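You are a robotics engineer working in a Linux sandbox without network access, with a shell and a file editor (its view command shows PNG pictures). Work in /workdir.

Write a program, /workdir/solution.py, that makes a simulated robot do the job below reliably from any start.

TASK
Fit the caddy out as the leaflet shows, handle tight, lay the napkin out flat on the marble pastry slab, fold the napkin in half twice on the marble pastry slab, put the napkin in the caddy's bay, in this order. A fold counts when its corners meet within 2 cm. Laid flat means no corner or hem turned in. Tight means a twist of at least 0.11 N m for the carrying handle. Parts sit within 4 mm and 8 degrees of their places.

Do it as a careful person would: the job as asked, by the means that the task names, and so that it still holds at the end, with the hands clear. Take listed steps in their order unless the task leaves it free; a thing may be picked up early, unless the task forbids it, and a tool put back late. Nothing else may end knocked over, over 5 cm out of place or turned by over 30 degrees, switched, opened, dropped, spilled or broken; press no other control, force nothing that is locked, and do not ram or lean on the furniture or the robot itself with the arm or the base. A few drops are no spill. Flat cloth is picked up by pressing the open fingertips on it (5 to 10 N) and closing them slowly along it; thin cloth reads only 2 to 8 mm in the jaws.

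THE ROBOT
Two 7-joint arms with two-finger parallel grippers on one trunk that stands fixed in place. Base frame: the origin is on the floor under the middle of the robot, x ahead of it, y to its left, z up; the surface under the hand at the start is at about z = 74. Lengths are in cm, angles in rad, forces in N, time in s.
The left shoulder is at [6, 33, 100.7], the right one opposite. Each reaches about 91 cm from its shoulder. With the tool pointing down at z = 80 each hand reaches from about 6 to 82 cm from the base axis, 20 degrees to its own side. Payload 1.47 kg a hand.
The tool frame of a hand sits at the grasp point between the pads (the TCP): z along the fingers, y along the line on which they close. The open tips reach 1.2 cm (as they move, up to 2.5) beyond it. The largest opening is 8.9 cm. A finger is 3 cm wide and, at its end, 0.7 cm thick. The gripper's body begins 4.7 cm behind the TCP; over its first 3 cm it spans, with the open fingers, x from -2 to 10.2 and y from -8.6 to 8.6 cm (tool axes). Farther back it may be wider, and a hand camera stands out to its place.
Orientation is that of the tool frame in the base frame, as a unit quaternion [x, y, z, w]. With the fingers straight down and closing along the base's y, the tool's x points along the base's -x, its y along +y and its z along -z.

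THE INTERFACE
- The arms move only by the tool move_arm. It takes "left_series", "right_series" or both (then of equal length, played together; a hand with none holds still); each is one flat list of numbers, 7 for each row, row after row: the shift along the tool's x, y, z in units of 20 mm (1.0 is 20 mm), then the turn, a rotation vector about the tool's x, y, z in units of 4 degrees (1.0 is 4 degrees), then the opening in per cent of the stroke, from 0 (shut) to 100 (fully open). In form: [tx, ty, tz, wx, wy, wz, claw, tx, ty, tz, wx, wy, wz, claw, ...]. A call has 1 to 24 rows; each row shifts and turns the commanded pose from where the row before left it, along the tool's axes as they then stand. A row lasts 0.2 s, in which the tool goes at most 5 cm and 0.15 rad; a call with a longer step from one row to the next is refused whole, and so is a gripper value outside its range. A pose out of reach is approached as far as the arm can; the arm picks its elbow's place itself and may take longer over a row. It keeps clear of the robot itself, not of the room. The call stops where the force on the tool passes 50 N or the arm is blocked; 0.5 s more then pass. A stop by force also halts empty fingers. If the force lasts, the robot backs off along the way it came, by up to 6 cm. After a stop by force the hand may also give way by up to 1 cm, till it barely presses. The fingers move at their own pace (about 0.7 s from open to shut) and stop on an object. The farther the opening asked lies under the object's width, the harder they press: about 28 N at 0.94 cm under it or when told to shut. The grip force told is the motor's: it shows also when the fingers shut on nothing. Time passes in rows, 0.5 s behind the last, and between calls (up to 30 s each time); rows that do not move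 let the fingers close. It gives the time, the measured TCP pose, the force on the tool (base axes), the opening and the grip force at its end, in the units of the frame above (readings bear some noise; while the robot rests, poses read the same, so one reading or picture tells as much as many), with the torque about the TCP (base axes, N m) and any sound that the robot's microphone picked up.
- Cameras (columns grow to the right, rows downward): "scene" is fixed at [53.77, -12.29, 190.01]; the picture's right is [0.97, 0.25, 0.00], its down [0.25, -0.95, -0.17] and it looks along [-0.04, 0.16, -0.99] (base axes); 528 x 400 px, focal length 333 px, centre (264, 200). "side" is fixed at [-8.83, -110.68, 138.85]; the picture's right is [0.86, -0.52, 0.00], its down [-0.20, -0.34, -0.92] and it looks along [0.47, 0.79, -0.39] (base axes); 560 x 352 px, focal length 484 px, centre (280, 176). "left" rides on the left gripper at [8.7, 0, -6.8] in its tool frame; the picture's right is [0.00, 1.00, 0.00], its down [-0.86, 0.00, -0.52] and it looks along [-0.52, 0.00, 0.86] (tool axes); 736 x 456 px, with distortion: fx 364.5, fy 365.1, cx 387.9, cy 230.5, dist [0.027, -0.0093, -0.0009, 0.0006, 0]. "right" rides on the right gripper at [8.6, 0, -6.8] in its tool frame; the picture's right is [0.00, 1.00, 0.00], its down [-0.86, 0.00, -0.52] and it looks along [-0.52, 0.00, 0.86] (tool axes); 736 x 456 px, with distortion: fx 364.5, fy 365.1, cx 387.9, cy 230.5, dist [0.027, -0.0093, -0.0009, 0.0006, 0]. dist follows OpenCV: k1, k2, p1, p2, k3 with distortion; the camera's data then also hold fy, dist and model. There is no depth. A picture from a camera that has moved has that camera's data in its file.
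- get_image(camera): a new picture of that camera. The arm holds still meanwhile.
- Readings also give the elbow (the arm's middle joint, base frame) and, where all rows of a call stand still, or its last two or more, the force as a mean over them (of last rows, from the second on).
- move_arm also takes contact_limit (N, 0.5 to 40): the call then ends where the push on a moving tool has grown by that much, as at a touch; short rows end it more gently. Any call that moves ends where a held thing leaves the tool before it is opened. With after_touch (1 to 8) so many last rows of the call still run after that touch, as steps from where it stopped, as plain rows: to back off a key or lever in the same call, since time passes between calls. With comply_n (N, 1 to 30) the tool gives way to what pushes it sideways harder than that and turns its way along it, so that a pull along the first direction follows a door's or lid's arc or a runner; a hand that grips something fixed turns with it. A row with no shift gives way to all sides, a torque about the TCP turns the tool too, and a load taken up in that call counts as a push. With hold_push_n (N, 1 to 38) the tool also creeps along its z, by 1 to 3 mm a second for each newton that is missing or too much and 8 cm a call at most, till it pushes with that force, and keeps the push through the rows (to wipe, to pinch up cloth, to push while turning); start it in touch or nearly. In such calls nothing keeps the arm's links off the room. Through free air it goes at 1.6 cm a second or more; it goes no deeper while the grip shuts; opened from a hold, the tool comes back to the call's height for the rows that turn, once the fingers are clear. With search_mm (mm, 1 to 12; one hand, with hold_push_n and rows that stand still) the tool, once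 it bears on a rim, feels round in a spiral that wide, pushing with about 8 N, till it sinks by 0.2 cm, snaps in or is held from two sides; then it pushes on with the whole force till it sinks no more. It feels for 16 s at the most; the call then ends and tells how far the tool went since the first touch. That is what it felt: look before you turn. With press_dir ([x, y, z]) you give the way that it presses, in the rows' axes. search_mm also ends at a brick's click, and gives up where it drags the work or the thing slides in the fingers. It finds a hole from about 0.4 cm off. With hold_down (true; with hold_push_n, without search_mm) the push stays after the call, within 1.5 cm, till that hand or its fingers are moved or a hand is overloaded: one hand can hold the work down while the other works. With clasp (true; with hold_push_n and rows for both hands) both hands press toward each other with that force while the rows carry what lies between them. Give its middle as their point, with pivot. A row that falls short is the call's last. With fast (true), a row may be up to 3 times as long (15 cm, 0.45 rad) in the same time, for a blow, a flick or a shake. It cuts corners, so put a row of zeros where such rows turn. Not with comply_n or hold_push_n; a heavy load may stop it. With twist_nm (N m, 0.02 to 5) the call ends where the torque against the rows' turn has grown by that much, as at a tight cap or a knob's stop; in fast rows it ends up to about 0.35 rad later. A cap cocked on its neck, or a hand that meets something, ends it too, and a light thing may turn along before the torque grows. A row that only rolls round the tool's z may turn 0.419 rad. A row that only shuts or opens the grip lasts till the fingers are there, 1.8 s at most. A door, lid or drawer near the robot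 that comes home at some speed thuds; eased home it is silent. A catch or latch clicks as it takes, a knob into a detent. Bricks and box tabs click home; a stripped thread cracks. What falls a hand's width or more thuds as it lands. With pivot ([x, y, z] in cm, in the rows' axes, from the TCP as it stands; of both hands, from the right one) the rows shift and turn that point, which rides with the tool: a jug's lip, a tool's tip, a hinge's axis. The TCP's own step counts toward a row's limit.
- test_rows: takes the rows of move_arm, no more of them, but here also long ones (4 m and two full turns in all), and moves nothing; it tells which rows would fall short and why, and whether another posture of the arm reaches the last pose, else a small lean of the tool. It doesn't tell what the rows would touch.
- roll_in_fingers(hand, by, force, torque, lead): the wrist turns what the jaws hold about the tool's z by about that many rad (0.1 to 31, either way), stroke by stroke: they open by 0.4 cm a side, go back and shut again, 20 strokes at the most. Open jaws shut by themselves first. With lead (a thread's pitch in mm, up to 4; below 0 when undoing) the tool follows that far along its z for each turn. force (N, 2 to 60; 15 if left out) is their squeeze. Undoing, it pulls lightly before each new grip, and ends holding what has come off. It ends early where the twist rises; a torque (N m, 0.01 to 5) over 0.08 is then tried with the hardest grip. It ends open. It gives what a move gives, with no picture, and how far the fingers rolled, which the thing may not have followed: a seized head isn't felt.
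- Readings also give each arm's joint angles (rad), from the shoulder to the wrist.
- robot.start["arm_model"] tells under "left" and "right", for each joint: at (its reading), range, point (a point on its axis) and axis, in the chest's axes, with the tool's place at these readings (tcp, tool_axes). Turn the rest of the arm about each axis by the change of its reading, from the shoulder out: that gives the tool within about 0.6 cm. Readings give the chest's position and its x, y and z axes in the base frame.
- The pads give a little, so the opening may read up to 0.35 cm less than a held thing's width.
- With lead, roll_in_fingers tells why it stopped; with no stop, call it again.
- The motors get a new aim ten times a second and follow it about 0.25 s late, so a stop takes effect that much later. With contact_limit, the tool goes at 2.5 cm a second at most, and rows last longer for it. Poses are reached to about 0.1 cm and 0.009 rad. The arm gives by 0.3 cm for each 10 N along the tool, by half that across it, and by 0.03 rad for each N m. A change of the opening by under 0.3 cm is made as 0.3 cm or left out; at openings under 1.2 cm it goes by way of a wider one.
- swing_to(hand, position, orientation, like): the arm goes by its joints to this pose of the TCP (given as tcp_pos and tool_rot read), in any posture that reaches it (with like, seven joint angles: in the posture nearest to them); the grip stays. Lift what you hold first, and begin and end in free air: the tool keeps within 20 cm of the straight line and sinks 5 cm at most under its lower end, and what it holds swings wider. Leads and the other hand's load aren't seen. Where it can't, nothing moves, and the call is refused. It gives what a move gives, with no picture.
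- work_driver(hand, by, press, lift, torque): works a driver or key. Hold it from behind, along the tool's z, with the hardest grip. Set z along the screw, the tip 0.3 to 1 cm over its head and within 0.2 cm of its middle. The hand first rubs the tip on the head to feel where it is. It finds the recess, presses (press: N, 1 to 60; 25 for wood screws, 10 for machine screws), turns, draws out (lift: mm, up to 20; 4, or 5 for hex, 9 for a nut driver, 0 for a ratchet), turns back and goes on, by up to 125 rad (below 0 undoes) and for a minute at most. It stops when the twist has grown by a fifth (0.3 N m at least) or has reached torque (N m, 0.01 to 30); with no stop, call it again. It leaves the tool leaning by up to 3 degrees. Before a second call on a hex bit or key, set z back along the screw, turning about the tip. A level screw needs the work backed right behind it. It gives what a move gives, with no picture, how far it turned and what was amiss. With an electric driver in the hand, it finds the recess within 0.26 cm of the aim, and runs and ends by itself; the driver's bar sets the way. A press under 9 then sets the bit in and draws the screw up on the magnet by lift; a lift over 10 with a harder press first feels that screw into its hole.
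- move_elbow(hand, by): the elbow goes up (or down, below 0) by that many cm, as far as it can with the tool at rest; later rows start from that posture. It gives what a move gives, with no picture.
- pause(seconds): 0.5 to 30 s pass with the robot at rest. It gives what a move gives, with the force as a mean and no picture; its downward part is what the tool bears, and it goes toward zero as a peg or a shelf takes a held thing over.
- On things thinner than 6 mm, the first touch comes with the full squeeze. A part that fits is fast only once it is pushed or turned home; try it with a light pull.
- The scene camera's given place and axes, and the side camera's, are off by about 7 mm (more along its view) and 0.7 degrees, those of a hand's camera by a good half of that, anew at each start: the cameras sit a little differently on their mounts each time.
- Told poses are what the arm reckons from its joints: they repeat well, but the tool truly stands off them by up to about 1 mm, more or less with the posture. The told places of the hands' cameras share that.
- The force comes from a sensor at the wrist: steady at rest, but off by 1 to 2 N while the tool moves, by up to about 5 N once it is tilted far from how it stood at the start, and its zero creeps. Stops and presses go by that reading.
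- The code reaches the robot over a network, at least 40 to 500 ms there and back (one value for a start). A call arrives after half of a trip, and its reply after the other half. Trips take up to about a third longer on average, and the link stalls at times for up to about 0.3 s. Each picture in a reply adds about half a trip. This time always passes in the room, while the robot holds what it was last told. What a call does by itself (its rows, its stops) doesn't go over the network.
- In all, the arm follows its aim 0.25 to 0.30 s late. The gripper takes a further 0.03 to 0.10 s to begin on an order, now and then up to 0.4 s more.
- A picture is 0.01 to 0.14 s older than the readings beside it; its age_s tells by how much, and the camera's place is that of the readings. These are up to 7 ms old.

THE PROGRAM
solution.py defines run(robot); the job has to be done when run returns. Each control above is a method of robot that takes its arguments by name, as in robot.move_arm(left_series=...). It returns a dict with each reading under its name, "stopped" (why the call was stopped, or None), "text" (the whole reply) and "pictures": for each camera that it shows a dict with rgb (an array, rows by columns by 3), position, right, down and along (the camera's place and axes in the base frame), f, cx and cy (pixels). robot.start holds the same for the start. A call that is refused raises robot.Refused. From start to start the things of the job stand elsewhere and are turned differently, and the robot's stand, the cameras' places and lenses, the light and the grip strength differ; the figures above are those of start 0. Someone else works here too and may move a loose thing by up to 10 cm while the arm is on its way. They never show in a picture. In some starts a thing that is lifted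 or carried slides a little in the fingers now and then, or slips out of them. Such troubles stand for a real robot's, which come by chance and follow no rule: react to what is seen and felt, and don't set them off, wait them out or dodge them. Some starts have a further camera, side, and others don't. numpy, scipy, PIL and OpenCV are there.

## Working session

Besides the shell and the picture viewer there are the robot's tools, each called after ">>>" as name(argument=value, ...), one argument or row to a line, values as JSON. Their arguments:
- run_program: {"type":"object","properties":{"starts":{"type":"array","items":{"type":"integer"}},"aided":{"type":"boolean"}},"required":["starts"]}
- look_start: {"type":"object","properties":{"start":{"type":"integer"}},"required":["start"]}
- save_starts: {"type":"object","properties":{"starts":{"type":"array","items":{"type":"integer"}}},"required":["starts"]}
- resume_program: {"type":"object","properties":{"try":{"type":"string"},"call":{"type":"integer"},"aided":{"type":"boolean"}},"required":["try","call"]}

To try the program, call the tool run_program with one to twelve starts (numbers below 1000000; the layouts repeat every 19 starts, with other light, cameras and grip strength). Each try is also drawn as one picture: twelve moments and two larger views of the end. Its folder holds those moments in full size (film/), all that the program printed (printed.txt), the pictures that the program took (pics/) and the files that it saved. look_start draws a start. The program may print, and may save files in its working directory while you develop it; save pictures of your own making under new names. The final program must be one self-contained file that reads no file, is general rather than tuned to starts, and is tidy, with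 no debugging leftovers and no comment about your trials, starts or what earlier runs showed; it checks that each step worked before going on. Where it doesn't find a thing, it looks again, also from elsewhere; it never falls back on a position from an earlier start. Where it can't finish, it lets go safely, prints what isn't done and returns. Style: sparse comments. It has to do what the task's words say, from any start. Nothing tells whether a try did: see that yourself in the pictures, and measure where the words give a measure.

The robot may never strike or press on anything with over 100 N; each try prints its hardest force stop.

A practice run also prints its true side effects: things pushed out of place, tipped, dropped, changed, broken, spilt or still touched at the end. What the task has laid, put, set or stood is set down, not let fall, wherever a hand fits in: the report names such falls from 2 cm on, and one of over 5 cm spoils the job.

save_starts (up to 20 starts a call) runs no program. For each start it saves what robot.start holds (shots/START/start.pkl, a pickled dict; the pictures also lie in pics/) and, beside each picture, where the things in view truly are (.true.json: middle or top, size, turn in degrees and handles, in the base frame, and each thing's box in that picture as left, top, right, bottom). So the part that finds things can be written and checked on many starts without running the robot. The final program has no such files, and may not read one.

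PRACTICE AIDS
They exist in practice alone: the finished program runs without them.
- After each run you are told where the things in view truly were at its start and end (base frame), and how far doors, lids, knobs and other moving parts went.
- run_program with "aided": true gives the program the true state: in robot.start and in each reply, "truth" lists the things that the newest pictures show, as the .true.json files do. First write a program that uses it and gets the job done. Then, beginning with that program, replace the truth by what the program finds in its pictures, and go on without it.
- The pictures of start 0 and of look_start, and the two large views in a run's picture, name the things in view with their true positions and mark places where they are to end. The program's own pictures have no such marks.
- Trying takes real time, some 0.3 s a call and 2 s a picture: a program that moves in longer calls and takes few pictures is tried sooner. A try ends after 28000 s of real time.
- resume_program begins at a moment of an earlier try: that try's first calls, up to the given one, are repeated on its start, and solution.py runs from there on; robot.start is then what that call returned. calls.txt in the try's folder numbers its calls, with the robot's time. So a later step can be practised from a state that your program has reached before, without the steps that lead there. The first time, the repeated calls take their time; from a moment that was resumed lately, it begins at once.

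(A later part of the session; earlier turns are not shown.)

```bash
cd /workdir && cat src/cloth_see.py src/dbg.py src/dbgc.py src/exp5.py src/exp7.py src/res.py src/e1.py
```

```text
# ---------------------------------------------------------------- seeing the napkin

SIDE = 33.0
PITCH = SIDE / 8
STRIPE = 0.75
CHECK = PITCH - STRIPE


def disc(radius):
    size = 2 * int(round(radius)) + 1
    return cv2.getStructuringElement(cv2.MORPH_ELLIPSE, (size, size))


def largest(mask):
    labels, _ = ndimage.label(mask)
    return ndimage.binary_fill_holes(labels == 1 + np.argmax(np.bincount(labels.ravel())[1:]))


class Hem:
    """A straight stretch of the napkin's own edge, with the cloth on its left."""

    def __init__(self, start, end):
        self.ends, self.length, self.way = np.array([start, end]), norm(end - start), unit(end - start)
        self.inward = across(self.way)
        self.checks, self.corner = [], [0.0, 0.0]


def edges_of(shape):
    corners = shape.corners()
    return [Hem(start, end) for start, end in zip(corners, np.roll(corners, -1, 0))]


class Cloth:
    """The napkin as pictures from above show it: outline, whole checks and hems."""

    def __init__(self, views, centre, z, slab):
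        self.grid = grid = Grid(centre, 42, 0.125, z)
        self.rgb, self.seen = np.zeros(grid.shape + (3,), np.uint8), np.zeros(grid.shape, bool)
        for view in views:
            seen = view.sees(grid.points)
            self.rgb[seen], self.seen = view.sample(view.rgb, grid.points)[seen], self.seen | seen
        self.tone = greenness(self.rgb)
        sure = self.seen & (self.tone > 0.25)
        if sure.sum() * grid.step ** 2 < 30:
            raise Failed("the napkin is not in view")
        green = (self.seen & (self.tone > 0.33 * np.median(self.tone[sure]))).astype(np.uint8)
        green = cv2.morphologyEx(green, cv2.MORPH_OPEN, disc(1))
        self.mask = self._with_border(largest(cv2.morphologyEx(green, cv2.MORPH_CLOSE, disc(1.1 / grid.step))), slab)
        self.green = (green > 0) & self.mask
        self.area = self.mask.sum() * grid.step ** 2
        self.centre = grid.xy[self.mask].mean(0)
        self.cut = grid.xy[ndimage.binary_dilation(self.mask, iterations=8) & ~self.seen]
        contour = max(cv2.findContours(self.mask.astype(np.uint8), cv2.RETR_EXTERNAL,
                                       cv2.CHAIN_APPROX_NONE)[0], key=len)
        self.outline = grid.place(contour[:, 0, ::-1])
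        if cv2.contourArea(self.outline.astype(np.float32), oriented=True) < 0:
            self.outline = self.outline[::-1]
        self.checks = self._whole_checks()
        self.hems = self._hems()

    def _with_border(self, mask, slab):
        """Adds the pale stripes along the edge, which are yellower than the marble beside them."""
        logs = np.log(cv2.GaussianBlur(self.rgb.astype(np.float32), (0, 0), 1.0) + 4)
        tint, away = logs[..., 1] - logs[..., 2], ndimage.distance_transform_edt(~mask) * self.grid.step
        marble = self.seen & (slab.margin(self.grid.xy) > 0.5)
        ring = (marble & (away > 1.3) & (away < 3)).astype(np.float32)
        beside = cv2.GaussianBlur(tint * ring, (0, 0), 12) / (cv2.GaussianBlur(ring, (0, 0), 12) + 1e-6)
        pale = marble & (away < 1.1) & (tint > beside + 0.065)
        return largest(mask | cv2.morphologyEx((mask | pale).astype(np.uint8), cv2.MORPH_OPEN, disc(2)))

    @cached_property
    def shape(self):
        """The rectangle that fits the outline best."""
        centre, size, angle = cv2.minAreaRect(self.outline.astype(np.float32))
        rect = Rect(centre, math.radians(angle), size)
        for _ in range(3):
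            local = rect.local(self.outline)
            axis = np.argmin(rect.size / 2 - abs(local), 1)
            sides = [local[(axis == i) & (sign * local[:, i] > 0)] for i in (0, 1) for sign in (-1, 1)]
            if min(map(len, sides)) < 10:
                break
            spread = np.concatenate([(side - side.mean(0)) @ (1, 1j) * (1j if i < 2 else 1) for i, side in enumerate(sides)])
            low, high = np.reshape([np.median(side[:, i // 2]) for i, side in enumerate(sides)], (2, 2)).T
            rect = Rect(rect.world((low + high) / 2), rect.angle + np.angle((spread ** 2).sum()) / 2, high - low)
        return rect

    @cached_property
    def corners(self):
        """Where the straight lines along the outline's four sides cross."""
        lines = []
        for edge in edges_of(self.shape):
            along, inward = ((self.outline - edge.ends.mean(0)) @ way for way in (edge.way, edge.inward))
            weight, line = 1.0 * ((abs(along) < edge.length / 2 - 1.5) & (inward < 4)), np.zeros(2)
            for _ in range(8 * (weight.sum() > 10)):
                line = np.polyfit(along, inward, 1, w=weight / np.hypot(1, (inward - np.polyval(line, along)) / 0.25))
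            normal = edge.inward - line[0] * edge.way
            lines.append((*normal, normal @ edge.ends.mean(0) + line[1]))
        lines = np.array(lines)
        return np.array([np.linalg.lstsq(pair[:, :2], pair[:, 2], rcond=None)[0] for pair in np.stack([np.roll(lines, 1, 0), lines], 1)])

    @cached_property
    def edges(self):
        return [Hem(start, end) for start, end in zip(self.corners, np.roll(self.corners, -1, 0))]

    @cached_property
    def dents(self):
        """Where the outline falls short of a whole napkin's, as (depth, place on the outline, way out)."""
        dents = []
        for index, edge in enumerate(self.edges):
            before, after = self.edges[index - 1], self.edges[index - 3]
            out = -unit(edge.inward + before.inward)
            near = self.outline[np.argmin(np.linalg.norm(self.outline - edge.ends[0], axis=1))]
            gap = norm(near - edge.ends[0])
            dents.append((gap, near, out if gap < 1.5 else unit(out + unit(edge.ends[0] - near))))
            along, inward = ((self.outline - edge.ends[0]) @ way for way in (edge.way, edge.inward))
            for share in (0.27, 0.73):
                notch = inward * ((inward < 8) & (abs(along - share * edge.length) < 0.23 * edge.length)
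                                  & (np.minimum(along, edge.length - along) > 2 + 1.5 * inward))
                short = SIDE - before.length - share * (after.length - before.length)
                place = self.outline[np.argmax(notch)] if notch.max() > short else edge.ends[0] + share * edge.length * edge.way
                dents.append((max(notch.max(), short), place, -edge.inward))
        return dents

    def covers(self, xy):
        return self.grid.read(self.mask, xy) > 0.5

    def _whole_checks(self):
        checks = []
        labels, _ = ndimage.label(self.green)
        for index, box in enumerate(ndimage.find_objects(labels), 1):
            xy = self.grid.xy[box][labels[box] == index]
            area = len(xy) * self.grid.step ** 2
            if not 0.72 * CHECK ** 2 < area < 1.3 * CHECK ** 2:
                continue
            centre = xy.mean(0)
            angle = (np.angle(np.sum(((xy - centre) @ [1, 1j]) ** 4)) + np.pi) / 4
            local = (xy - centre) @ np.array([ray(angle), across(ray(angle))]).T
            sides = np.ptp(local, axis=0)
            if area > 0.86 * sides.prod() and np.all(abs(sides - CHECK) < 0.65):
                checks.append((centre, angle))
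        return checks

    def _hems(self):
        hems = []
        probe = np.array([(out, side) for out in (1.5, 2.2, 2.9) for side in (-1.1, 0, 1.1)])
        for (centre, angle), quarter in itertools.product(self.checks, range(4)):
            out = ray(angle + quarter * np.pi / 2)
            edge = centre + out * CHECK / 2
            beyond = edge + probe @ np.array([out, across(out)])
            if self.covers(beyond).any() or self.grid.read(self.seen, beyond).min() < 0.5:
                continue
            found = Hem(*self._follow(self.outline[np.argmin(np.linalg.norm(self.outline - edge, axis=1))], across(out)))
            if abs(found.way @ out) > 0.13 or not -0.5 < (edge - found.ends[0]) @ found.inward < STRIPE + 0.5:
                continue
            for hem in hems:
                if np.linalg.norm(hem.ends - found.ends, axis=1).max() < 2.5:
                    break
            else:
                hems.append(hem := found)
            hem.checks.append(centre)
        for hem, other, end in itertools.product(hems, hems, (0, 1)):
            if abs(other.way @ hem.way) < 0.25 and norm(other.ends[1 - end] - hem.ends[end]) < 2.6:
                reach = (other.ends[0] - hem.ends[0]) @ other.inward / (hem.way @ other.inward)
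                gap = np.linalg.norm(self.outline - hem.ends[0] - reach * hem.way, axis=1).min()
                hem.corner[end] = 1.0 if gap < 0.55 else 0.5
        return [hem for hem in hems if len(hem.checks) > 1 or any(hem.corner)]

    def tips(self):
        """Jutting points of the outline as (likeness to a true corner, place, way out), best first."""
        steps = np.linalg.norm(np.diff(self.outline, axis=0, append=self.outline[:1]), axis=1)
        run = np.cumsum(steps) - steps

        def outline_at(offset):
            return np.stack([np.interp(run + offset, run, xy, period=steps.sum()) for xy in self.outline.T], -1)

        arms = [(outline_at(5.0 * side) - outline_at(0.5 * side)) @ [1, 1j] for side in (-1, 1)]
        bend = np.angle(-arms[1] / arms[0])
        slope = np.gradient(cv2.GaussianBlur(self.tone, (0, 0), 1.0))
        slope = (slope[0] + 1j * slope[1]) * ndimage.binary_erosion(self.mask, iterations=6)
        weave = slope ** 4 / (abs(slope) ** 2 + 1e-9)
        tips = []
        for i in np.flatnonzero((bend > 0.6) & (bend == ndimage.maximum_filter1d(bend, 41, mode="wrap"))):
            out = np.angle(-sum(arm[i] / abs(arm[i]) for arm in arms))
            near = np.linalg.norm(self.grid.xy - self.outline[i], axis=-1) < 8.0
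            grain = weave[near].sum() / (abs(weave[near]).sum() + 1e-9)
            square = np.mean([np.real(grain * np.conj(arm[i] / abs(arm[i])) ** 4) for arm in arms])
            tips.append((square - 0.6 * abs(bend[i] - np.pi / 2), self.outline[i], ray(out)))
        return sorted(tips, key=lambda tip: -tip[0])

    def _follow(self, point, way):
        """The ends of the straight run of the outline through a point."""
        count = len(self.outline)
        middle = int(np.argmin(np.linalg.norm(self.outline - point, axis=1)))
        ring = np.roll(self.outline, count // 2 - middle, axis=0)
        for tolerance in (0.7, 0.9, 1.0):
            off = np.flatnonzero(abs((ring - point) @ across(way)) > tolerance)
            first = off[off < count // 2].max(initial=-1) + 1
            run = ring[first:off[off > count // 2].min(initial=count)]
            along = (run - point) @ way
            core = run[(along > along.min() + 0.8) & (along < along.max() - 0.8)]
            if len(core) > 20:
                point, fitted = core.mean(0), np.linalg.svd(core - core.mean(0), full_matrices=False)[2][0]
                way = fitted * np.sign(fitted @ way)
        along, off = (run - point) @ way, (run - point) @ across(way)
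        ends = []
        for limit, sign in ((along.min(), 1), (along.max(), -1)):
            near = abs(along - limit - 2.0 * sign) < 1.0
            ends.append(point + limit * way + (np.median(off[near]) if near.any() else 0) * across(way))
        return ends
import pickle, time, traceback
T0 = time.time(); LOG = open('log.txt', 'w')
def fmt(x):
    if isinstance(x, (np.ndarray, float, np.floating)): return np.round(x, 2).tolist()
    if isinstance(x, (tuple, list)): return [fmt(y) for y in x]
    if isinstance(x, dict): return {k: fmt(y) for k, y in x.items() if k not in ('box', 'size', 'name')}
    return x
def log(rig, *a):
    print('[%.0f/%.0f]' % (rig.state['time_s'], time.time() - T0), *[fmt(x) for x in a], file=LOG, flush=True)
TRUTH = {}
NPIC = [0]
def err(name, place):
    o = TRUTH.get({'handle': 'carrying handle', 'lid': 'mustard pot lid'}.get(name, name))
    return o and (place.along(SHAPES[name].height / 2) - o['centre'], o['tilt'])
def picture(self, camera):
    reply = self.robot.get_image(camera=camera)
    picture = reply["pictures"][camera]
    for o in reply.get('truth') or []: TRUTH[o['name']] = o
    args = (camera, self.pose(camera), self.width(camera)) if camera in HANDS else ()
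    NPIC[0] += 1
    pic = dict(picture); pic['rgb'] = cv2.imencode('.png', np.asarray(pic['rgb']))[1]
    pickle.dump(dict(picture=pic, args=args, mount=self.mount.get(camera), white=self.white.get(camera), table=self.table, truth=reply.get('truth'), time=self.state['time_s']), open('view_%03d_%s.pkl' % (NPIC[0], camera), 'wb'))
    return picture
Rig.picture = picture
_call = Rig.call
def call(self, name, **kw):
    try: return _call(self, name, **kw)
    finally:
        for line in self.state['text'].split('\n'):
            if 'out of reach' in line or 'sound' in line or 'clear of' in line or ('stop' in line and 'as was asked' not in line and 'so far' not in line): log(self, '  !', line[:200])
Rig.call = call
def _hinit(self, *a):
    Exception.__init__(self, *a); print('   HALTED', str(a)[:150], file=LOG, flush=True)
Halted.__init__ = _hinit
_look = Napkin.look
def look(self):
    TRUTH.pop('napkin', None)
    cloth = _look(self); n = TRUTH.get('napkin')
    extra = ()
    if n:
        q = np.array(n['own_corners']); d = sorted(norm(a - b) for a, b in itertools.combinations(q, 2))
        extra = 'open', n['lies_open'], 'top', n.get('top_z'), 'gaps', np.round(d, 1), 'z', np.round(q[:, 2] - 74, 1)
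        if self.spines:
            w = self.spines[-1]; extra += 'local', np.round(Rect(q.mean(0), bearing(w)).local(q), 1)
    log(self.rig, 'LOOK', NPIC[0], *extra, 'area', cloth.area / SIDE ** 2, 'size', cloth.shape.size, 'edges', [e.length for e in cloth.edges], 'dents', np.round([d[0] for d in cloth.dents], 1), 'cut', len(cloth.cut), 'hems', [(round(h.length), sum(h.corner)) for h in cloth.hems])
    return cloth
Napkin.look = look
def log_plan(self, plan, options, t):
    if not plan: return log(self.rig, 'NO PLAN', [(round(w), h.kind) for w, h in options])
    hold, path, st = plan
    log(self.rig, 'LAY', hold.kind, hold.frame.centre, round(np.degrees(hold.frame.angle)), 2 * hold.points[0, 1], 'sense', hold.sense, list(st[0]), 'to', path[-1][0].centre - self.slab.centre, round(np.degrees(wrap(path[-1][0].angle + np.pi * (hold.sense < 0)))),
        'lean', [norm(split(r)[0]) for _, r in st[0].values()], [norm(split(r)[0]) for _, r in st[-1].values()], 'best', max((round(w), h.kind) for w, h in options), 'tag', hold.tag, 'cpu', time.process_time() - t, 'tests', TESTS[:]); TESTS.clear()
TESTS = []
_possible = Rig.possible
def possible(self, stations):
    ok = _possible(self, stations); TESTS.append(ok and 1 or LAST[0]); return ok
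Rig.possible = possible
LAST = ['']
def spy(robot):
    inner = robot.test_rows
    def test_rows(**k):
        try: r = inner(**k)
        except robot.Refused as e:
            print('test refused', e, file=LOG, flush=True); raise
        LAST[0] = r['text'].replace(' hand would fall short:', '').replace('the arm would meet', '')[:50]; return r
    robot.test_rows = test_rows
def run(robot):
    rig = Rig(robot); room = Room(rig)
    try:
        slab, views = survey(rig, room)
        fitter = Fitter(rig, room, slab, views)
        fitter.fit_out()
        room.view('left', fitter.caddy.centre, 35, (0, 0))
    except Exception:
        log(rig, traceback.format_exc())
def setup(robot):
    rig = Rig(robot); room = Room(rig)
    for o in robot.start.get('truth', []): TRUTH[o['name']] = o
    slab, views = survey(rig, room)
    fitter = Fitter(rig, room, slab, views)
    for name, shape in SHAPES.items():
        fitter.seated.add(name); fitter.note(name, fitter.seat(name))
        o = TRUTH.get({'handle': 'carrying handle', 'lid': 'mustard pot lid'}.get(name, name))
        if o: room.add('loose ' + name, Rect(o['centre'], 0), o['centre'][2] + shape.height / 2, shape.radius)
    return rig, room, slab, fitter

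def run(robot):
    try:
        try: spy(robot)
        except Exception: pass
        rig, room, slab, fitter = setup(robot)
        Napkin(rig, room, slab, fitter.caddy).do()
    except Exception:
        print(traceback.format_exc(), file=LOG, flush=True)
STATE = {'mount': {'right': [0.2564309644541883, -0.06558710085740241, 0.3661531568534772, -0.007938833684099096, -0.003221157110301029, -0.0038185978762039293]}, 'white': {'right': [190.60174560546875, 175.87261962890625, 157.5568389892578]}, 'table': 74.04192222222223, 'truth': {'table caddy': {'centre': [49.7, 17.4, 75.9], 'yaw': -173.0}, 'salt shaker': {'centre': [47.1, 45.4, 78.3], 'yaw': 26.0}, 'pepper shaker': {'centre': [29.7, 27.0, 78.3], 'yaw': -6.0}, 'toothpick holder': {'centre': [54.3, 36.6, 78.1], 'yaw': -55.0}, 'mustard pot': {'centre': [40.3, 42.1, 77.1], 'yaw': 21.0}, 'mustard pot lid': {'centre': [48.0, 36.5, 76.3], 'yaw': -90.0}, 'carrying handle': {'centre': [54.0, 42.7, 81.1], 'yaw': -90.0}, 'napkin': {'centre': [46.3, -20.3, 74.1]}, 'marble pastry slab': {'top': [49.5, -19.5, 74.0], 'yaw': 90.0}, "caddy's bay": {'top': [49.4, 20.3, 75.6], 'yaw': -173.0}, 'small maple board': {'centre': [43.5, 25.5, 74.5], 'yaw': -90.0}, 'handle block': {'centre': [54.0, 42.7, 75.8], 'yaw': -90.0}, 'caddy leaflet': {'centre': [80.42, 13.99, 87.3], 'yaw': -89.29}}, 'start': {'chest position': [0.01, 0.0, 100.7], 'arm_model': {'left': {'at': [1.25332, -0.7182, -0.69516, 2.14484, -0.4379, 1.5879, -2.45777], 'range': [[-3.05433, 3.05433], [-2.02458, 2.05949], [-3.05433, 3.05433], [-0.05236, 3.15905], [-3.05433, 3.05433], [-1.65806, 3.10669], [-3.05433, 3.05433]], 'point': [[6.0, 33.0, 0.0], [6.0, 33.0, 0.0], [-0.02, 51.32, 22.06], [4.12, 49.48, 24.71], [32.62, 30.41, 32.27], [32.62, 30.41, 32.27], [38.51, 25.63, 22.56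]], 'axis': [[0.0, 0.0, -1.0], [0.95, 0.3122, 0.0], [0.2055, -0.6252, -0.753], [0.5789, 0.698, -0.4215], [-0.7742, 0.6328, -0.0155], [0.6328, 0.7743, 0.0028], [-0.0006, -0.0031, 1.0]], 'slides': [False, False, False, False, False, False, False], 'tcp': [38.52, 25.68, 7.58], 'tool_axes': [[-1.0, 0.0014, -0.0006], [0.0014, 1.0, 0.0031], [0.0006, 0.0031, -1.0]]}, 'right': {'at': [0.88837, -0.31189, -0.22585, 2.04081, -0.07173, 1.40324, -2.46091], 'range': [[-3.05433, 3.05433], [-2.02458, 2.05949], [-3.05433, 3.05433], [-0.05236, 3.15905], [-3.05433, 3.05433], [-1.65806, 3.10669], [-3.05433, 3.05433]], 'point': [[6.0, -33.0, 0.0], [6.0, -33.0, 0.0], [0.33, -39.98, 27.89], [4.32, -36.94, 29.46], [31.81, -15.19, 31.45], [31.81, -15.19, 31.45], [37.73, -10.38, 21.76]], 'axis': [[0.0, 0.0, 1.0], [-0.7761, 0.6306, 0.0], [-0.1935, -0.2381, 0.9518], [-0.622, 0.78, 0.0687], [0.7641, 0.6238, -0.1645], [-0.6326, 0.7745, -0.0019], [0.0029, -0.0001, -1.0]], 'slides': [False, False, False, False, False, False, False], 'tcp': [37.77, -10.38, 6.78], 'tool_axes': [[-1.0, -0.0042, -0.0029], [-0.0042, 1.0, -0.0001], [0.0029, -0.0001, -1.0]]}}}}
def setup(robot):
    for k, v in STATE['start'].items(): robot.start.setdefault(k, v)
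    rig = Rig(robot); room = Room(rig); T = STATE['truth']
    rig.mount = {k: np.array(v) for k, v in STATE['mount'].items()}; rig.white = {k: np.array(v) for k, v in STATE['white'].items()}; rig.table = STATE['table']
    slab = Rect(T['marble pastry slab']['top'], 0, SLAB); L = T['caddy leaflet']; c = T['table caddy']
    for level in range(1, 5): room.add(f"leaflet {level}", Rect(L['centre'], np.radians(L['yaw'] + 90), (LEAFLET[0] * (1.25 - level / 4), LEAFLET[1])), 74 + LEAFLET_HEIGHT * level / 4, 0.3)
    room.brink = Rect(slab.world((0, -SLAB[1] / 2 - RIM)), slab.angle - np.pi / 2)
    f = Fitter.__new__(Fitter); f.rig, f.room, f.slab, f.hand, f.places, f.seated, f.top = rig, room, slab, 'left', {}, set(SHAPES), rig.table + CADDY_TOP
    f.note_caddy(Rect(c['centre'], np.radians(c['yaw']), CADDY))
    for name, shape in SHAPES.items():
        o = T.get({'handle': 'carrying handle', 'lid': 'mustard pot lid'}.get(name, name))
        if o: room.add('loose ' + name, Rect(o['centre'], 0), o['centre'][2] + shape.height / 2, shape.radius)
    return rig, room, slab, f
def main(rig, nap):
    global MOVES
    MOVES = 7
    inner = nap.let_go
    def let_go(way):
        hs = [h for h in HANDS if rig.grip[h] < 5]
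        rig.picture(hs[-1]); inner(way); snap(rig, 'released', hs[-1:])
    nap.let_go = let_go
    glide = nap.glide
    def glide2(stations, step):
        if len(stations) == 11 and rig.grip["right"] > 50: snap(rig, 'open')
        glide(stations, step)
        if rig.grip['left'] > 5 and rig.grip['right'] < 5 and len(stations) > 1: snap(rig, 'held')
    nap.glide = glide2
    nap.do()
def _stop(self, cloth): raise Failed('unfold')
Napkin.unfold = _stop
```

```bash
cd /workdir && sed -n 1,300p src/cloth_do.py
```

```text
# ---------------------------------------------------------------- handling the napkin

LOOSE = 25.0
INSET, FRONT = 2.2, 2.0
RIDGE_LEANS = np.linspace(-0.36, 0.36, 7)
DENT = 1.0
JUT, GAP, FACE = 2.4, 0.5, 1.2
VARIANTS = {"A": dict(bite=2.4, width=4.0, tilt=0.02, pinned=False), "B": dict(bite=3.7, width=3.4, tilt=0.003, pinned=True),
            "C": dict(bite=3.4, width=4.0, tilt=0.022, pinned=True), "D": dict(bite=4.3, width=4.0, tilt=0.003, pinned=False),
            "E": dict(bite=2.6, width=3.4, tilt=0.024, pinned=True)}


class Hold:
    """A way to set fingers down across an edge of the napkin, of one hand or of two that stand `span` apart.

    The inner finger stands `bite` inside the edge when the jaws are `width` open; pinned, it stays there as they move.
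    The frame lies between the shut fingertips, with x outward. The cloth is drawn along x (sense 1) or against it
    (sense -1, which turns it over). A tilt lowers the outer finger.
    """

    def __init__(self, kind, edge, out, bite, width=4.0, pinned=True, tilt=0.0, span=0.0, sense=1, tilts=()):
        self.kind, self.depth = kind, bite - (not pinned) * width / 2
        self.frame = Rect(edge - self.depth * out, bearing(out))
        self.points = np.array([(0, span / 2), (0, -span / 2)] if span else [(0, 0)], float)
        self.width, self.pinned, self.span, self.sense = width, pinned, span, sense
        self.tilts, self.by_faces = dict(enumerate((tilt, *tilts))), bool(tilts)
        self.tag = bite, width, pinned, tilt

    def spreading(self, outline, needs):
        """Notes the outline that the lay should give, and the pairs of places that the next step will need."""
        self.outline = np.multiply(outline, (self.sense, 1.0))
        self.needs = [np.multiply(pairs, (self.sense, 1.0)) for pairs in needs]
        self.hang = abs(self.outline[:, 0]).max()
        return self

    def like(self, other):
        return (self.kind == other.kind and norm(self.frame.centre - other.frame.centre) < 4
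                and abs(wrap(self.frame.angle - other.frame.angle)) < 0.4)


def sheet(front, aside=0.0):
    return Rect((front - SIDE / 2, aside), 0, (SIDE, SIDE)).corners()


def whole(hold, front):
    """A hold that leaves the whole napkin open, with its leading hem at `front`."""
    a, b, c, d = Rect((front - SIDE / 2, 0), 0, [SIDE - 7] * 2).corners()
    return hold.spreading(sheet(front), [[(a, b), (c, d)], [(b, c), (d, a)]])


def by_tip(place, out, bite, sense):
    end = FRONT - SIDE * math.sqrt(2)
    return Hold("tip", place, out, bite, pinned=False, tilt=0.008, sense=sense).spreading(
        [(FRONT, 0), (end + 15, 12), (end, 0), (end + 15, -12)],
        [[[(end + 3, 0), (end + 13, 10 * side)] for side in (-1, 1)]])


def by_hem(hem, sense, pinch, inset=INSET):
    span = min(hem.length, SIDE) - 2 * inset
    hold = Hold("hem" if hem.length > SIDE - 3.5 else "part", hem.ends.mean(0), -hem.inward, span=span, sense=sense, **pinch)
    front = pinch["bite"] - 0.4
    if hold.kind == "hem":
        return whole(hold, front)
    side = 1 if hem.corner[1] > hem.corner[0] else -1
    near = side * (span / 2 + inset)
    return hold.spreading(sheet(front, near - side * SIDE / 2), [[[(front - INSET, near), (front - SIDE + INSET, near)]]])


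def by_faces(kind, brink, edge, length, sense, tilts):
    """A hold on the part of the folded napkin that juts out over the brink, `length` from the given edge."""
    end = edge.ends.mean(0) + length * edge.inward
    return Hold(kind, end, edge.inward, brink.local(end)[0] - GAP, 5.5, -math.cos(FACE), FACE, sense=sense, tilts=tilts)


def facing(cloth, way):
    """The edge from which the cloth stretches in that way."""
    return max(cloth.edges, key=lambda edge: edge.inward @ way)


def by_stroke(place, out, bite, beyond, span=0.0):
    return [(-short, Hold("stroke", place, out, bite, min(bite + beyond, 8.4) - short, tilt=-0.01, span=span))
            for short in (0, 1, 2)]


def ways_to_spread(cloth, deeper, pinch):
    """Holds that may open the napkin further, each with its worth."""
    for sense in (1, -1):
        for hem in cloth.hems:
            if hem.length > 13:
                worth = 20 + 5 * sum(hem.corner) if hem.length > SIDE - 3.5 else 0.55 * hem.length - 1 + 3 * sum(hem.corner)
                yield worth, by_hem(hem, sense, pinch)
        for likeness, place, out in cloth.tips():
            yield 5 * likeness + 0.3 * (norm(place - cloth.centre) - 20), by_tip(place, out, 4.0 + deeper, sense)


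def ways_to_turn(cloth, pinch, inset):
    """Holds that lay the nearly open napkin anew, by a hem with few dents and best with the other side up."""
    dents = np.array([depth for depth, _, _ in cloth.dents] * 2)
    for index, edge in enumerate(cloth.edges):
        for sense in (1, -1):
            gaps = np.linalg.norm(cloth.outline[:, None] - np.linspace(*edge.ends, 7)[1:-1], axis=-1).min(0)
            yield (26 - 5 * sense - 1.5 * dents[3 * index:3 * index + 4].sum() / 2 - 2 * gaps.max(),
                   by_hem(edge, sense, pinch, inset))


class Napkin:
    """Lays the napkin out, folds it twice and stows it; a look after each move tells how far it has come.

    A path is a list of (frame of the hold, height of the fingertips, key); the hands' leans are chosen at whole keys.
    """

    def __init__(self, rig, room, slab, caddy):
        self.rig, self.room, self.slab, self.caddy = rig, room, slab, caddy
        self.table = Rect(slab.centre + (4, 4), slab.angle, slab.size + 8)
        self.bay = Rect(caddy.world(BAY_CENTRE), caddy.angle, BAY)
        self.centre, self.spines = slab.centre + (10, 0), []
        self.idle, self.widest, self.dented = 0, 0.0, np.inf
        self.chance, self.eases, self.barred = np.random.default_rng(int(1000 * rig.table)), {}, []

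    def floor(self, xy):
        return self.rig.table + (CADDY_TOP - BAY_DEPTH) * (self.caddy.margin(xy) > 0)

    def look(self):
        rig, slab = self.rig, self.slab
        height = 42 if self.spines else 52
        for spot in (self.centre, slab.centre, self.bay.centre, slab.centre + (20, 0), slab.centre + (20, 30)):
            hand, other = HANDS[::1 if spot[1] > 8 else -1]
            self.room.park(other)
            views, aim, cloth = [], spot, None
            while len(views) < 3 and (cloth is None or len(cloth.cut)):
                out = ray(rig.outward(hand, aim))
                views.append(self.room.view(hand, aim + 4 * out, height, -4 * out))
                try:
                    cloth = Cloth(views, spot, self.floor(spot) + 0.2 + 0.25 * len(self.spines), slab)
                except Failed:
                    break
                spot = self.centre = cloth.centre
                aim = (spot + cloth.cut.mean(0)) / 2 if len(cloth.cut) else spot
            if hand == "left":
                self.room.park(hand)
            if cloth:
                return cloth
        raise Failed("the napkin was not found")

    # -------- planning

    def grips(self, hold, hands, frame, z):
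        """Fingertips, heading and wrist angle of each hand when the hold stands at `frame`."""
        grips = {}
        for hand, (point, side) in hands.items():
            before, tips = hold.frame.world(point), at(frame.world(point), z)
            start, spin = hold.frame.angle + side, wrap(frame.angle - hold.frame.angle)
            outward = self.rig.outward(hand, before)
            wrist = wrap(start - outward) + spin - wrap(self.rig.outward(hand, tips) - outward)
            grips[hand] = tips, start + spin, wrist
        return grips

    def posture(self, hold, hands, frame, z, key=0):
        """The room left and the hands' axes. On the table the fingers lean only along the edge."""
        height = z - self.floor(frame.centre)
        down, out = height < 0.1, ray(frame.angle)

        def leans(hand, tips, heading):
            away, ways = ray(self.rig.outward(hand, tips)), np.outer(RIDGE_LEANS, ray(heading))
            if hold.by_faces and (down or hold.kind == "fold"):
                ways = np.zeros((1, 2))
            elif not down:
                ways = np.concatenate([ways, np.outer(np.linspace(0.1, 0.2 + 0.07 * min(height, 15), 6), away)])
            # Under load the arm sags so that the finger nearer to its shoulder bears more.
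            ways = ways - (hold.tilts.get(key, 0) + down * 0.007 * out @ away) * out
            return np.stack([np.linalg.norm(ways, axis=1), np.arctan2(ways[:, 1], ways[:, 0])], 1)

        frame = Rect(frame.centre + down * hold.pinned * hold.width / 2 * out, frame.angle)
        return self.room.postures(self.grips(hold, hands, frame, z), leans, finger_shape(hold.width if down else 1.5),
                                  5.0 if height < 5 else 0.5)

    def shares(self, hold):
        """The ways to share out a hold among the hands as (room left, hands), best first."""
        ways = [dict(zip(hands, zip(hold.points, sides))) for hands in itertools.permutations(HANDS[::-1], len(hold.points))
                for sides in itertools.product((np.pi / 2, -np.pi / 2), repeat=len(hands))]
        ways = [(self.posture(hold, hands, hold.frame, self.floor(hold.frame.centre))[0], hands) for hands in ways]
        return sorted(ways, key=lambda way: -way[0])

    def ease(self, first, second):
        """How well the hands can take hold at two places."""
        key = frozenset(map(tuple, np.round([first, second])))
        if key not in self.eases:
            hold = Hold("", (first + second) / 2, across(unit(first - second)), 2, pinned=False, span=norm(first - second))
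            self.eases[key] = self.shares(hold)[0][0] - 2.5 * unit(first - second)[0] ** 2
        return self.eases[key]

    def goals(self, hold):
        """Frames at which a hold may end so that the napkin lies well, each with its merit."""
        exact, drawn = hold.kind in ("hem", "slide"), hold.kind != "slide"
        area, least, ample = (self.slab, 1.5, 1.5) if exact else (self.table, 0.0, 3.5)
        middle, back = hold.outline.mean(0), np.array([-hold.sense * drawn, 0])
        rim = np.concatenate(np.linspace(hold.outline, np.roll(hold.outline, 1, 0), 4, False))
        passed = np.concatenate([rim, rim + 2.5 * back])
        places = self.slab.centre + lattice(*[np.arange(-14.5, 14.6, 1.0)] * 2)
        for angle in self.slab.angle + np.radians(np.arange(0, 360, 90 if exact else 15)):
            turned, spin = Rect((0, 0), angle), abs(wrap(angle - hold.frame.angle))
            if spin > (1.9 if drawn else 0.8):
                continue
            centres = places - turned.world(middle)
            swept = at(centres[:, None] + turned.world(passed), self.rig.table)
            room = np.min([area.margin(centres[:, None] + turned.world(hold.outline)).min(1) - least,
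                           self.table.margin(centres[:, None] + turned.world(hold.points + (hold.hang + 5) * back)).min(1) - 2,
                           self.room.distance(swept).min(1) - 0.1, -self.caddy.margin(swept).max(1) - 1.5], 0)
            merit = (np.sqrt(np.clip(room, 0, ample)) - 0.2 * spin
                     - 0.1 * np.linalg.norm(places - self.rig.shoulder["left"][:2], axis=1))
            merit[room < 0] = -np.inf
            for _ in range(10 if exact else 4):
                best = np.argmax(merit)
                if merit[best] > -np.inf:
                    goal = Rect(centres[best], angle)
                    ease = max(min(self.ease(*goal.world(pair)) for pair in pairs) for pairs in hold.needs)
                    yield 6 + merit[best] + max(ease, -5), goal
                merit[np.linalg.norm(places - places[best], axis=1) < 0.9 + 0.6 * ample] = -np.inf

    def lays(self, hold):
        """Paths that hang the napkin up and draw it out on the slab."""
        return [(merit, self.drawn_out(hold, goal)) for merit, goal in self.goals(hold)]

    def drawn_out(self, hold, goal):
        run, top, source = hold.hang + 5, hold.hang + 2, self.floor(hold.frame.centre)
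        over = source > self.rig.table
        spin = wrap(goal.angle - hold.frame.angle)
        shift = goal.world((-hold.sense * run, 0)) - hold.frame.centre
        path = [(Rect(hold.frame.centre + ramp(t, 0.4 * over, 1) * shift, hold.frame.angle + ramp(t, 0.33, 1) * spin),
                 source + (self.rig.table + top + 4 * over - source) * ramp(t, 0, 0.6 - 0.2 * over), t)
                for t in np.linspace(0, 1, 11)[1:]]
        slope = np.array([(0, 3.2), (3, 4.2), (hold.hang - 4, hold.hang - 3), (run, top)]).T
        return path + [(Rect(goal.world((-hold.sense * left, 0)), goal.angle), self.rig.table + np.interp(left, *slope),
                        2 - left / run) for left in np.linspace(run, 0, math.ceil(run / 3) + 1)[1:]]

    def arc(self, hold, edge, short):
        """The path that carries the held edge over and lays it on the given one."""
        shift = edge.ends.mean(0) + (hold.depth + short) * edge.inward - hold.frame.centre
        path, spin = [], wrap(bearing(edge.inward) - hold.frame.angle)
        for t in np.arange(1, 13) / 12:
            height = (14.5 - 0.7 * hold.depth) * (0.7 * (1 - abs(2 * t - 1)) + 0.3 * abs(math.sin(np.pi * t)) ** 0.7)
            height = height if t <= 0.5 else (1.8 if hold.by_faces else 2.5) + 0.82 * height
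            path.append((Rect(hold.frame.centre + t * shift, hold.frame.angle + t * spin), self.rig.table + height, 4 * t))
        return [(0, path)]

    def into_bay(self, hold):
        """Paths that let the hanging packet trail over the caddy's side wall and down into the bay."""
        source, floor = self.floor(hold.frame.centre), self.floor(self.bay.centre)
        lift = [(Rect(hold.frame.world((-back, 0)), hold.frame.angle), source + height, key)
                for back, height, key in ((2, 7, 1), (7, 13, 1.4), (11, 16, 1.7))]
        for bearing_, cruise in itertools.product(self.bay.angle + np.array([0, np.pi]), (23, 33)):
            way, angle = ray(bearing_), bearing_ + np.pi * (hold.sense < 0)
            start, spin = lift[-1][0].centre, wrap(angle - hold.frame.angle)
            end = self.bay.centre - 16 * way
            flight = [(Rect(start + t * (end - start), hold.frame.angle + t * spin), self.rig.table + cruise, 2 + t)
                      for t in np.linspace(0, 1, 9)]
            lowest = np.array([at(frame.world([(0, -8), (0, 0), (0, 8)]), z - 16) for frame, z, _ in flight])
            descent = [(Rect(self.bay.centre + (ahead + 1.6 - hold.depth) * way, angle), floor + height, key) for ahead, height, key in
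                       ((-16, 17, 4), (-13, 15.2, 4.3), (-8, 13.5, 4.6), (-3, 11.3, 5), (2, 7.6, 5.5), (6.5, 2.5, 6))]
            if self.room.distance(lowest).min() > 2.0:
                yield -0.1 * (cruise - 23) - 0.3 * abs(spin), lift + flight + descent

    def route(self, hold, hands, path, least):
        """The room left on a path, and the hands' poses along it from the pinch on."""
        path = [(hold.frame, self.floor(hold.frame.centre), 0)] + path
        postures = []
        for frame, z, key in [point for point in path if abs(point[2] - round(point[2])) < 1e-6][::-1]:
            postures.insert(0, self.posture(hold, hands, frame, z, round(key)))
            if postures[0][0] <= least:
                return least, None
        stations, score = [{} for _ in path], min(posture[0] for posture in postures)
        for hand in hands:
            swings = np.array([split(posture[1][hand])[0] for posture in postures])
            for station, (frame, z, key) in zip(stations, path):
                tips, heading, _ = self.grips(hold, hands, frame, z)[hand]
                axes = turn([np.interp(key, range(len(swings)), column) for column in swings.T]) @ tool(heading)
                station[hand] = tips - TIP * axes[:, 2], axes
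            positions, axes = (np.array(column) for column in zip(*[station[hand] for station in stations]))
            score = min(score, self.room.margins(hand, positions, axes, finger_shape(0)).min() + 0.5)
        return score, stations

    def leaving(self, station, way, ahead, up, grip):
        return {hand: (*self.rig.in_reach(hand, position + at(ahead * way, up), axes), grip)
                for hand, (position, axes, *_) in station.items()}

    def doable(self, stations, way):
        rig = self.rig
        order = sorted(HANDS[::-1], key=lambda hand: hand in stations[0])
        before = [{hand: rig.in_reach(hand, stations[0][hand][0] + 9 * UP, stations[0][hand][1])
                   if hand in stations[0] else rig.parked(hand)} for hand in order]
        after = [self.leaving(stations[-1], way, 3, 4, None), {"left": rig.parked("left")}]
        return rig.possible(before + stations + after)

    def choose(self, options, paths, test=True):
        """The best of the (worth, hold) options that can be done, as (merit, hold, path, stations)."""
        best = (-np.inf,)
        for worth, hold in sorted(options, key=lambda option: -option[0]):
            if worth + 3 * AMPLE + 2 < best[0] or any(hold.like(other) for other in self.barred):
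                continue
            shares = self.shares(hold)
```

```bash
cd /workdir && sed -n 300,600p src/cloth_do.py
```

```text
            shares = self.shares(hold)
            for merit, path in sorted(paths(hold) if shares[0][0] > 0 else [], key=lambda option: -option[0]):
                for bound, hands in shares:
                    least = max((best[0] + 0.1 - worth - merit) / 2, 0)
                    score, stations = self.route(hold, hands, path, least) if bound > least else (least, None)
                    if score > least and (not test or self.doable(stations, hold.sense * ray(path[-1][0].angle))):
                        best = worth + merit + 2 * score, hold, path, stations
        return best

    # -------- moving

    def opened(self, hold, station, width):
        """The poses and grips that set the fingertips on the surface, `width` apart."""
        poses = {}
        for hand, (position, axes) in station.items():
            tips = position + TIP * axes[:, 2] + at(hold.pinned * width / 2 * ray(hold.frame.angle), FINGER * abs(axes[2, 0]))
            poses[hand] = tips - tip_length(width) * axes[:, 2], axes, percent(width)
        return poses

    def rub(self, stations, force):
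        """Sets the fingertips down at the first station, and takes them through the others while they press."""
        rig, first = self.rig, stations[0]
        for hand in sorted(HANDS[::-1], key=lambda hand: hand in first):
            if hand in first:
                self.room.reach(hand, (first[hand][0] + 3 * UP, first[hand][1]), first[hand][2])
            else:
                self.room.park(hand)
        rig.move([{hand: (position + 0.3 * UP, axes) for hand, (position, axes, _) in first.items()}], 1.0, contact_limit=4)
        for part in ([first] * 5, stations + stations[-1:] * 2):
            with suppress(Slipped):
                rig.play({hand: rig.rows([station[hand] for station in part]) for hand in first}, hold_push_n=force)

    def grasp(self, hold, station):
        """Feels for the table's side with the lower finger, and shuts the fingers on the cloth's faces."""
        rig, (hand,), out = self.rig, station, at(ray(hold.frame.angle), 0)
        position, axes, grip = self.opened(hold, station, hold.width)[hand]
        self.room.park(HANDS[hand == "left"])
        self.room.reach(hand, (position + 6 * out, axes), grip)
        rig.go(hand, (position + 0.5 * out,), step=1.5)
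        touched = rig.go(hand, (position - (GAP + 0.8) * out,), step=0.2, contact_limit=3)
        side = (rig.pose(hand)[0] - position) @ out + GAP
        log(rig, 'side', touched, side, rig.force(hand))
        poses = [self.opened(hold, station, width)[hand] for width in np.linspace(hold.width, 0, 8)]
        self.glide([{hand: (position + (side - 0.25 * ramp(i, 7, 2)) * out, axes, grip)}
                    for i, (position, axes, grip) in enumerate(poses[:1] + poses + poses[-1:] * 2)], 2)

    def lift_off(self, hands):
        self.glide([{hand: (self.rig.pose(hand)[0] + 4 * UP,) for hand in hands}], 2)

    def stroke(self, hold, path, stations):
        """Pins the cloth with one finger while the other sweeps outward over it."""
        self.rub([self.opened(hold, stations[0], width) for width in np.linspace(0, hold.width, int(hold.width / 0.5))], 5)
        self.lift_off(stations[0])

    def slide(self, hold, path, stations):
        self.rub([self.opened(hold, station, hold.width) for station in stations], 4)
        self.lift_off(stations[0])
        self.centre = path[-1][0].centre
        self.barred.clear()

    def holding(self, hold, hands):
        log(self.rig, 'widths', [self.rig.width(h) for h in hands])
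        return all(self.rig.width(hand) > 0.06 for hand in hands)

    def glide(self, stations, step):
        """Moves on through the stations, also after a slip."""
        try:
            self.rig.move(stations, step)
        except Slipped:
            gaps = [sum(norm(pose[0] - self.rig.pose(hand)[0]) for hand, pose in station.items()) for station in stations]
            self.glide(stations[int(np.argmin(gaps)):], step)

    def let_go(self, way):
        """Opens the fingers a little above the surface and draws them off, so that the edge falls flat."""
        rig = self.rig
        station = {hand: rig.pose(hand) for hand in HANDS if rig.grip[hand] < 5}
        station = {hand: (at(position, max(position[2], self.floor(position) - TIP * axes[2, 2] + 1.6 * (rig.width(hand) > 0.06))), axes)
                   for hand, (position, axes) in station.items()}
        if station:
            self.glide([station], 2)
            with suppress(Slipped):
                rig.move([{hand: (None, None, LOOSE) for hand in station} | {"rows": 3}])
            self.glide([self.leaving(station, way, 3, 4, LOOSE)], 2)

    def put_down(self):
        """Lowers what is still held until the fingers bear, and lets go."""
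        rig = self.rig
        for hand in HANDS:
            position = rig.pose(hand)[0]
            if rig.grip[hand] < 5 and rig.width(hand) > 0.06:
                with suppress(Halted):
                    rig.go(hand, (at(position, self.floor(position) + TIP + 3),), step=0.5, contact_limit=4)
        with suppress(Halted):
            self.let_go(np.zeros(2))

    def carry(self, hold, path, stations):
        """Pinches the cloth up and takes it along the path."""
        if hold.by_faces:
            self.grasp(hold, stations[0])
        else:
            self.rub([self.opened(hold, stations[0], width) for width in np.linspace(hold.width, 0, int(hold.width / 0.4))], 7)
        hands, step, self.dented = list(stations[0]), 3.0 if hold.kind in ("fold", "stow") else 4.5, np.inf
        trial = 3 + (hold.kind == "stow")
        if self.holding(hold, hands):
            self.glide(stations[1:trial], step)
            if self.holding(hold, hands):
                hung = next(i for i, (_, _, key) in enumerate(path, 2) if key > (3.99 if hold.kind == "stow" else 0.99))
                self.glide(stations[trial:hung], step)
                if hold.kind != "fold":
                    self.rig.call("pause", seconds=1.0)
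                self.glide(stations[hung:], 2.0 if hold.kind == "stow" else step)
                self.holding(hold, hands)
                return self.finish(hold, path[-1][0])
            self.glide([{hand: (position + 2.5 * UP, axes) for hand, (position, axes) in station.items()}
                        for station in stations[trial - 2::-1]], step)
        self.let_go(np.zeros(2))
        if hold.kind == "fold" and not hold.by_faces:
            self.smooth(hold.frame.world((hold.depth, 0)), ray(hold.frame.angle), hold.depth + 1.5, 0.3, hold.span)

    def finish(self, hold, frame):
        """Lets go at the end of a path, and strokes out the edge that was held."""
        way = hold.sense * ray(frame.angle)
        self.let_go(way)
        self.centre = frame.centre - {"fold": 5, "stow": 5, "tip": 20}.get(hold.kind, 14) * way
        self.spines = {"fold": self.spines + [-way], "stow": self.spines[:1] + [way]}.get(hold.kind, [])
        self.barred.clear()
        if hold.kind in ("hem", "fold") and hold.sense < 0 and not hold.by_faces:
            self.smooth(frame.centre + hold.depth * way, way, 7.8, 0.3, hold.span)

    def attempt(self, options, paths, action):
        """Does the best of the options; tells whether there was one."""
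        t = time.process_time()
        plan = self.choose(options, paths)[1:]
        log_plan(self, plan, options, t)
        if plan:
            try:
                action(*plan)
            except Halted as halt:
                log(self.rig, 'HALT', halt)
                self.barred.append(plan[0])
                self.put_down()
        return bool(plan)

    # -------- the steps

    def pinch(self, names):
        return VARIANTS[names[self.chance.integers(len(names))]]

    def spread(self, cloth, options=None):
        if options is None:
            packet = cloth.area < 0.6 * SIDE ** 2 and cloth.area > 0.85 * cloth.shape.size.prod()
            stuck = packet or self.idle % 4 == 3
            options = [option for option in ways_to_spread(cloth, self.idle % 3 * 0.8, self.pinch("ABCDE"))
                       if not stuck or option[1].kind == "tip"]
        options = [(worth + min(self.idle, 4) * self.chance.normal(), hold) for worth, hold in options]
        if not self.attempt(options, self.lays, self.carry):
            outs = [ray(angle) for angle in np.arange(0, 2 * np.pi, 0.7)]
            options = [(0, by_tip(cloth.outline[np.argmax(cloth.outline @ out)], out, 5.0, 1)) for out in outs]
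            if not self.attempt(options, self.lays, self.carry):
                self.barred.clear()

    def smooth(self, place, out, bite, beyond, span=0.0):
        """Strokes the cloth out toward a place on its edge, or toward two; tells whether there was room for it."""
        def still(hold):
            return [(0, [(hold.frame, self.floor(hold.frame.centre), 0)])]

        return (self.attempt(by_stroke(place, out, bite, beyond, span), still, self.stroke)
                or bool(span) and any([self.smooth(place + side * span * across(out), out, bite, beyond) for side in (-0.5, 0.5)]))

    def sliding(self, hold, goal):
        way, spin = goal.centre - hold.frame.centre, wrap(goal.angle - hold.frame.angle)
        return [(Rect(hold.frame.centre + t * way, hold.frame.angle + t * spin), self.rig.table, t)
                for t in np.linspace(0, 1, math.ceil(max(norm(way) / 0.8, abs(spin) / 0.04)) + 2)[1:]]

    def shift(self, cloth):
        """Slides the open napkin to a better place on the slab, if there is one."""
        def paths(hold):
            return [(merit, path) for merit, goal in self.goals(hold) if len(path := self.sliding(hold, goal)) > 3]

        return self.attempt([(0, whole(Hold("slide", cloth.shape.centre, -edge.inward, 3.5, 7.0, False), SIDE / 2))
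                             for edge in edges_of(cloth.shape)[:2]], paths, self.slide)

    def from_brink(self, cloth, length, holds, paths):
        """Slides the folded napkin until it juts out over the brink; when it does, carries it off by its faces."""
        brink = self.room.brink
        edge = facing(cloth, ray(brink.angle))
        way = unit(sum(np.sign(side.way @ edge.inward) * side.way for side in cloth.edges if abs(side.way @ edge.inward) > 0.7))
        edge = Hem(*(edge.ends.mean(0) + np.outer((1, -1), HALF / 2 * across(way))))
        end = edge.ends.mean(0) + length * edge.inward
        jut, along = brink.local(end)
        log(self.rig, 'jut', jut, edge.inward @ brink.axes[1])
        if abs(jut - JUT) < 0.35 and abs(edge.inward @ brink.axes[1]) < 0.04:
            if self.attempt(holds(edge), lambda hold: paths(hold, edge), self.carry):
                return True
            places = [along + 4, along - 4]
        else:
            places = np.clip(along + np.array([0, 4, -4, 8, -8]), 11 - SLAB[0] / 2, SLAB[0] / 2 - 11)
        for place in places:
            there = Hem(*brink.world([(JUT - length, place + HALF / 2), (JUT - length, place - HALF / 2)]))
            if abs(place) < SLAB[0] / 2 - 10 and self.choose(holds(there), lambda hold: paths(hold, there))[1:]:
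                goal = Rect(brink.world((JUT - 6, place)), brink.angle + np.pi / 2)
                hold = Hold("slide", end - 6 * edge.inward, across(edge.inward), 2.0, 4.0, False)
                return self.attempt([(0, hold)], lambda hold: [(0, self.sliding(hold, goal))], self.slide)
        return False

    def lay_out(self, cloth):
        """One move toward the napkin lying flat on the slab; when it does, the first fold."""
        if cloth.area < 0.83 * SIDE ** 2 or max(depth for depth, _, _ in cloth.dents) > 6:
            return self.spread(cloth)
        dents = [dent for dent in cloth.dents if dent[0] > DENT]
        dented, before = sum(depth for depth, _, _ in dents), self.dented
        astray = self.slab.margin(cloth.corners).min() < 0.2 or self.room.distance(at(cloth.corners, self.rig.table)).min() < 0.5
        if astray and self.idle < 8 and self.shift(cloth):
            return
        if dents and dented < before - 0.7:
            self.dented = dented
            if any([self.smooth(place, out, max(4.8, depth + 1.5), depth) for depth, place, out in dents]):
                return
        if dents or astray or not (self.fold(cloth) or self.shift(cloth)):
            self.spread(cloth, list(ways_to_turn(cloth, self.pinch("ABCDE"), self.chance.choice([INSET, 4.5]))))

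    def fold(self, cloth):
        pinch, inset = self.pinch(FOLD1), self.chance.choice(INSETS)
        options = [(-3 * sign, Hold("fold", edge.ends.mean(0), -edge.inward, span=edge.length - 2 * inset, sense=-1, **pinch))
                   for sign in (1, -1) for edge in [facing(cloth, sign * ray(self.slab.angle))]]
        return self.attempt(options, lambda hold: self.arc(hold, facing(cloth, ray(hold.frame.angle)), -0.3), self.carry)

    def fold_again(self, cloth):
        def holds(edge):
            return [(0, by_faces("fold", self.room.brink, edge, SIDE, -1, (0.35, 0, -0.25, -0.6)))]

        return self.from_brink(cloth, SIDE, holds, lambda hold, edge: self.arc(hold, edge, 0.4))

    def stow(self, cloth):
        def holds(edge):
            return [(4 * tilt, by_faces("stow", self.room.brink, edge, HALF, sense, (0.55, 0, 0, 0, sense * tilt / 2, sense * tilt)))
                    for tilt in (0.5, 0.25, 0, -0.2) for sense in (1, -1)]

        return self.from_brink(cloth, HALF, holds, lambda hold, edge: self.into_bay(hold))

    def spine(self, cloth):
        """The packet's edge along the last fold, and the open edge opposite."""
        return sorted(edges_of(cloth.shape), key=lambda edge: edge.inward @ self.spines[-1])[::3]

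    def unfold(self, cloth):
        """Opens a fold that came out badly, if it can by the top layer's hem."""
        edge, once, self.spines = self.spine(cloth)[1], len(self.spines) == 1, []
        pinch = dict(bite=5.6, pinned=False)
        self.spread(cloth, [(30 - 3 * sense, by_hem(edge, sense, pinch, 4.5)) for sense in (1, -1)] if once else None)

    def misfit(self, cloth):
        """How far the outline is from that of a napkin folded as often as this one was."""
        jutting = self.room.brink.local(cloth.outline)[:, 0].max() > 0
        size = np.array([HALF, SIDE if len(self.spines) == 1 else HALF])
        lengths = np.reshape([edge.length for edge in cloth.edges], (2, 2))
        return max(abs(lengths[:, np.argsort(lengths.sum(0))] - size).max(), max(dent[0] for dent in cloth.dents[::3]) - 0.3) - 2.5 * jutting

    def do(self):
        for _ in range(MOVES):
            cloth = self.look()
            while self.spines and self.misfit(cloth) > 4:
                self.spines.pop()
            progress = cloth.area + 2 * SIDE ** 2 * len(self.spines)
            self.idle = 0 if progress > self.widest + 30 or progress < self.widest - 400 else self.idle + 1
            self.widest = max(self.widest, progress) if self.idle else progress
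            log(self.rig, 'STAGE', len(self.spines), self.idle, self.spines and self.misfit(cloth))
            if not self.spines:
                self.lay_out(cloth)
            elif self.misfit(cloth) > TIGHT or self.idle > 9:
                self.unfold(cloth)
            elif len(self.spines) == 2 and self.bay.margin(cloth.outline).min() > -0.3:
                return
            elif not (self.fold_again if len(self.spines) == 1 else self.stow)(cloth):
                self.unfold(cloth)
        raise Failed("the napkin is not " + ("laid flat and folded", "folded a second time", "in the bay")[len(self.spines)])


MOVES, HALF, TIGHT = 30, 16.3, 1.2
FOLD1, INSETS = "B", [1.9]
```

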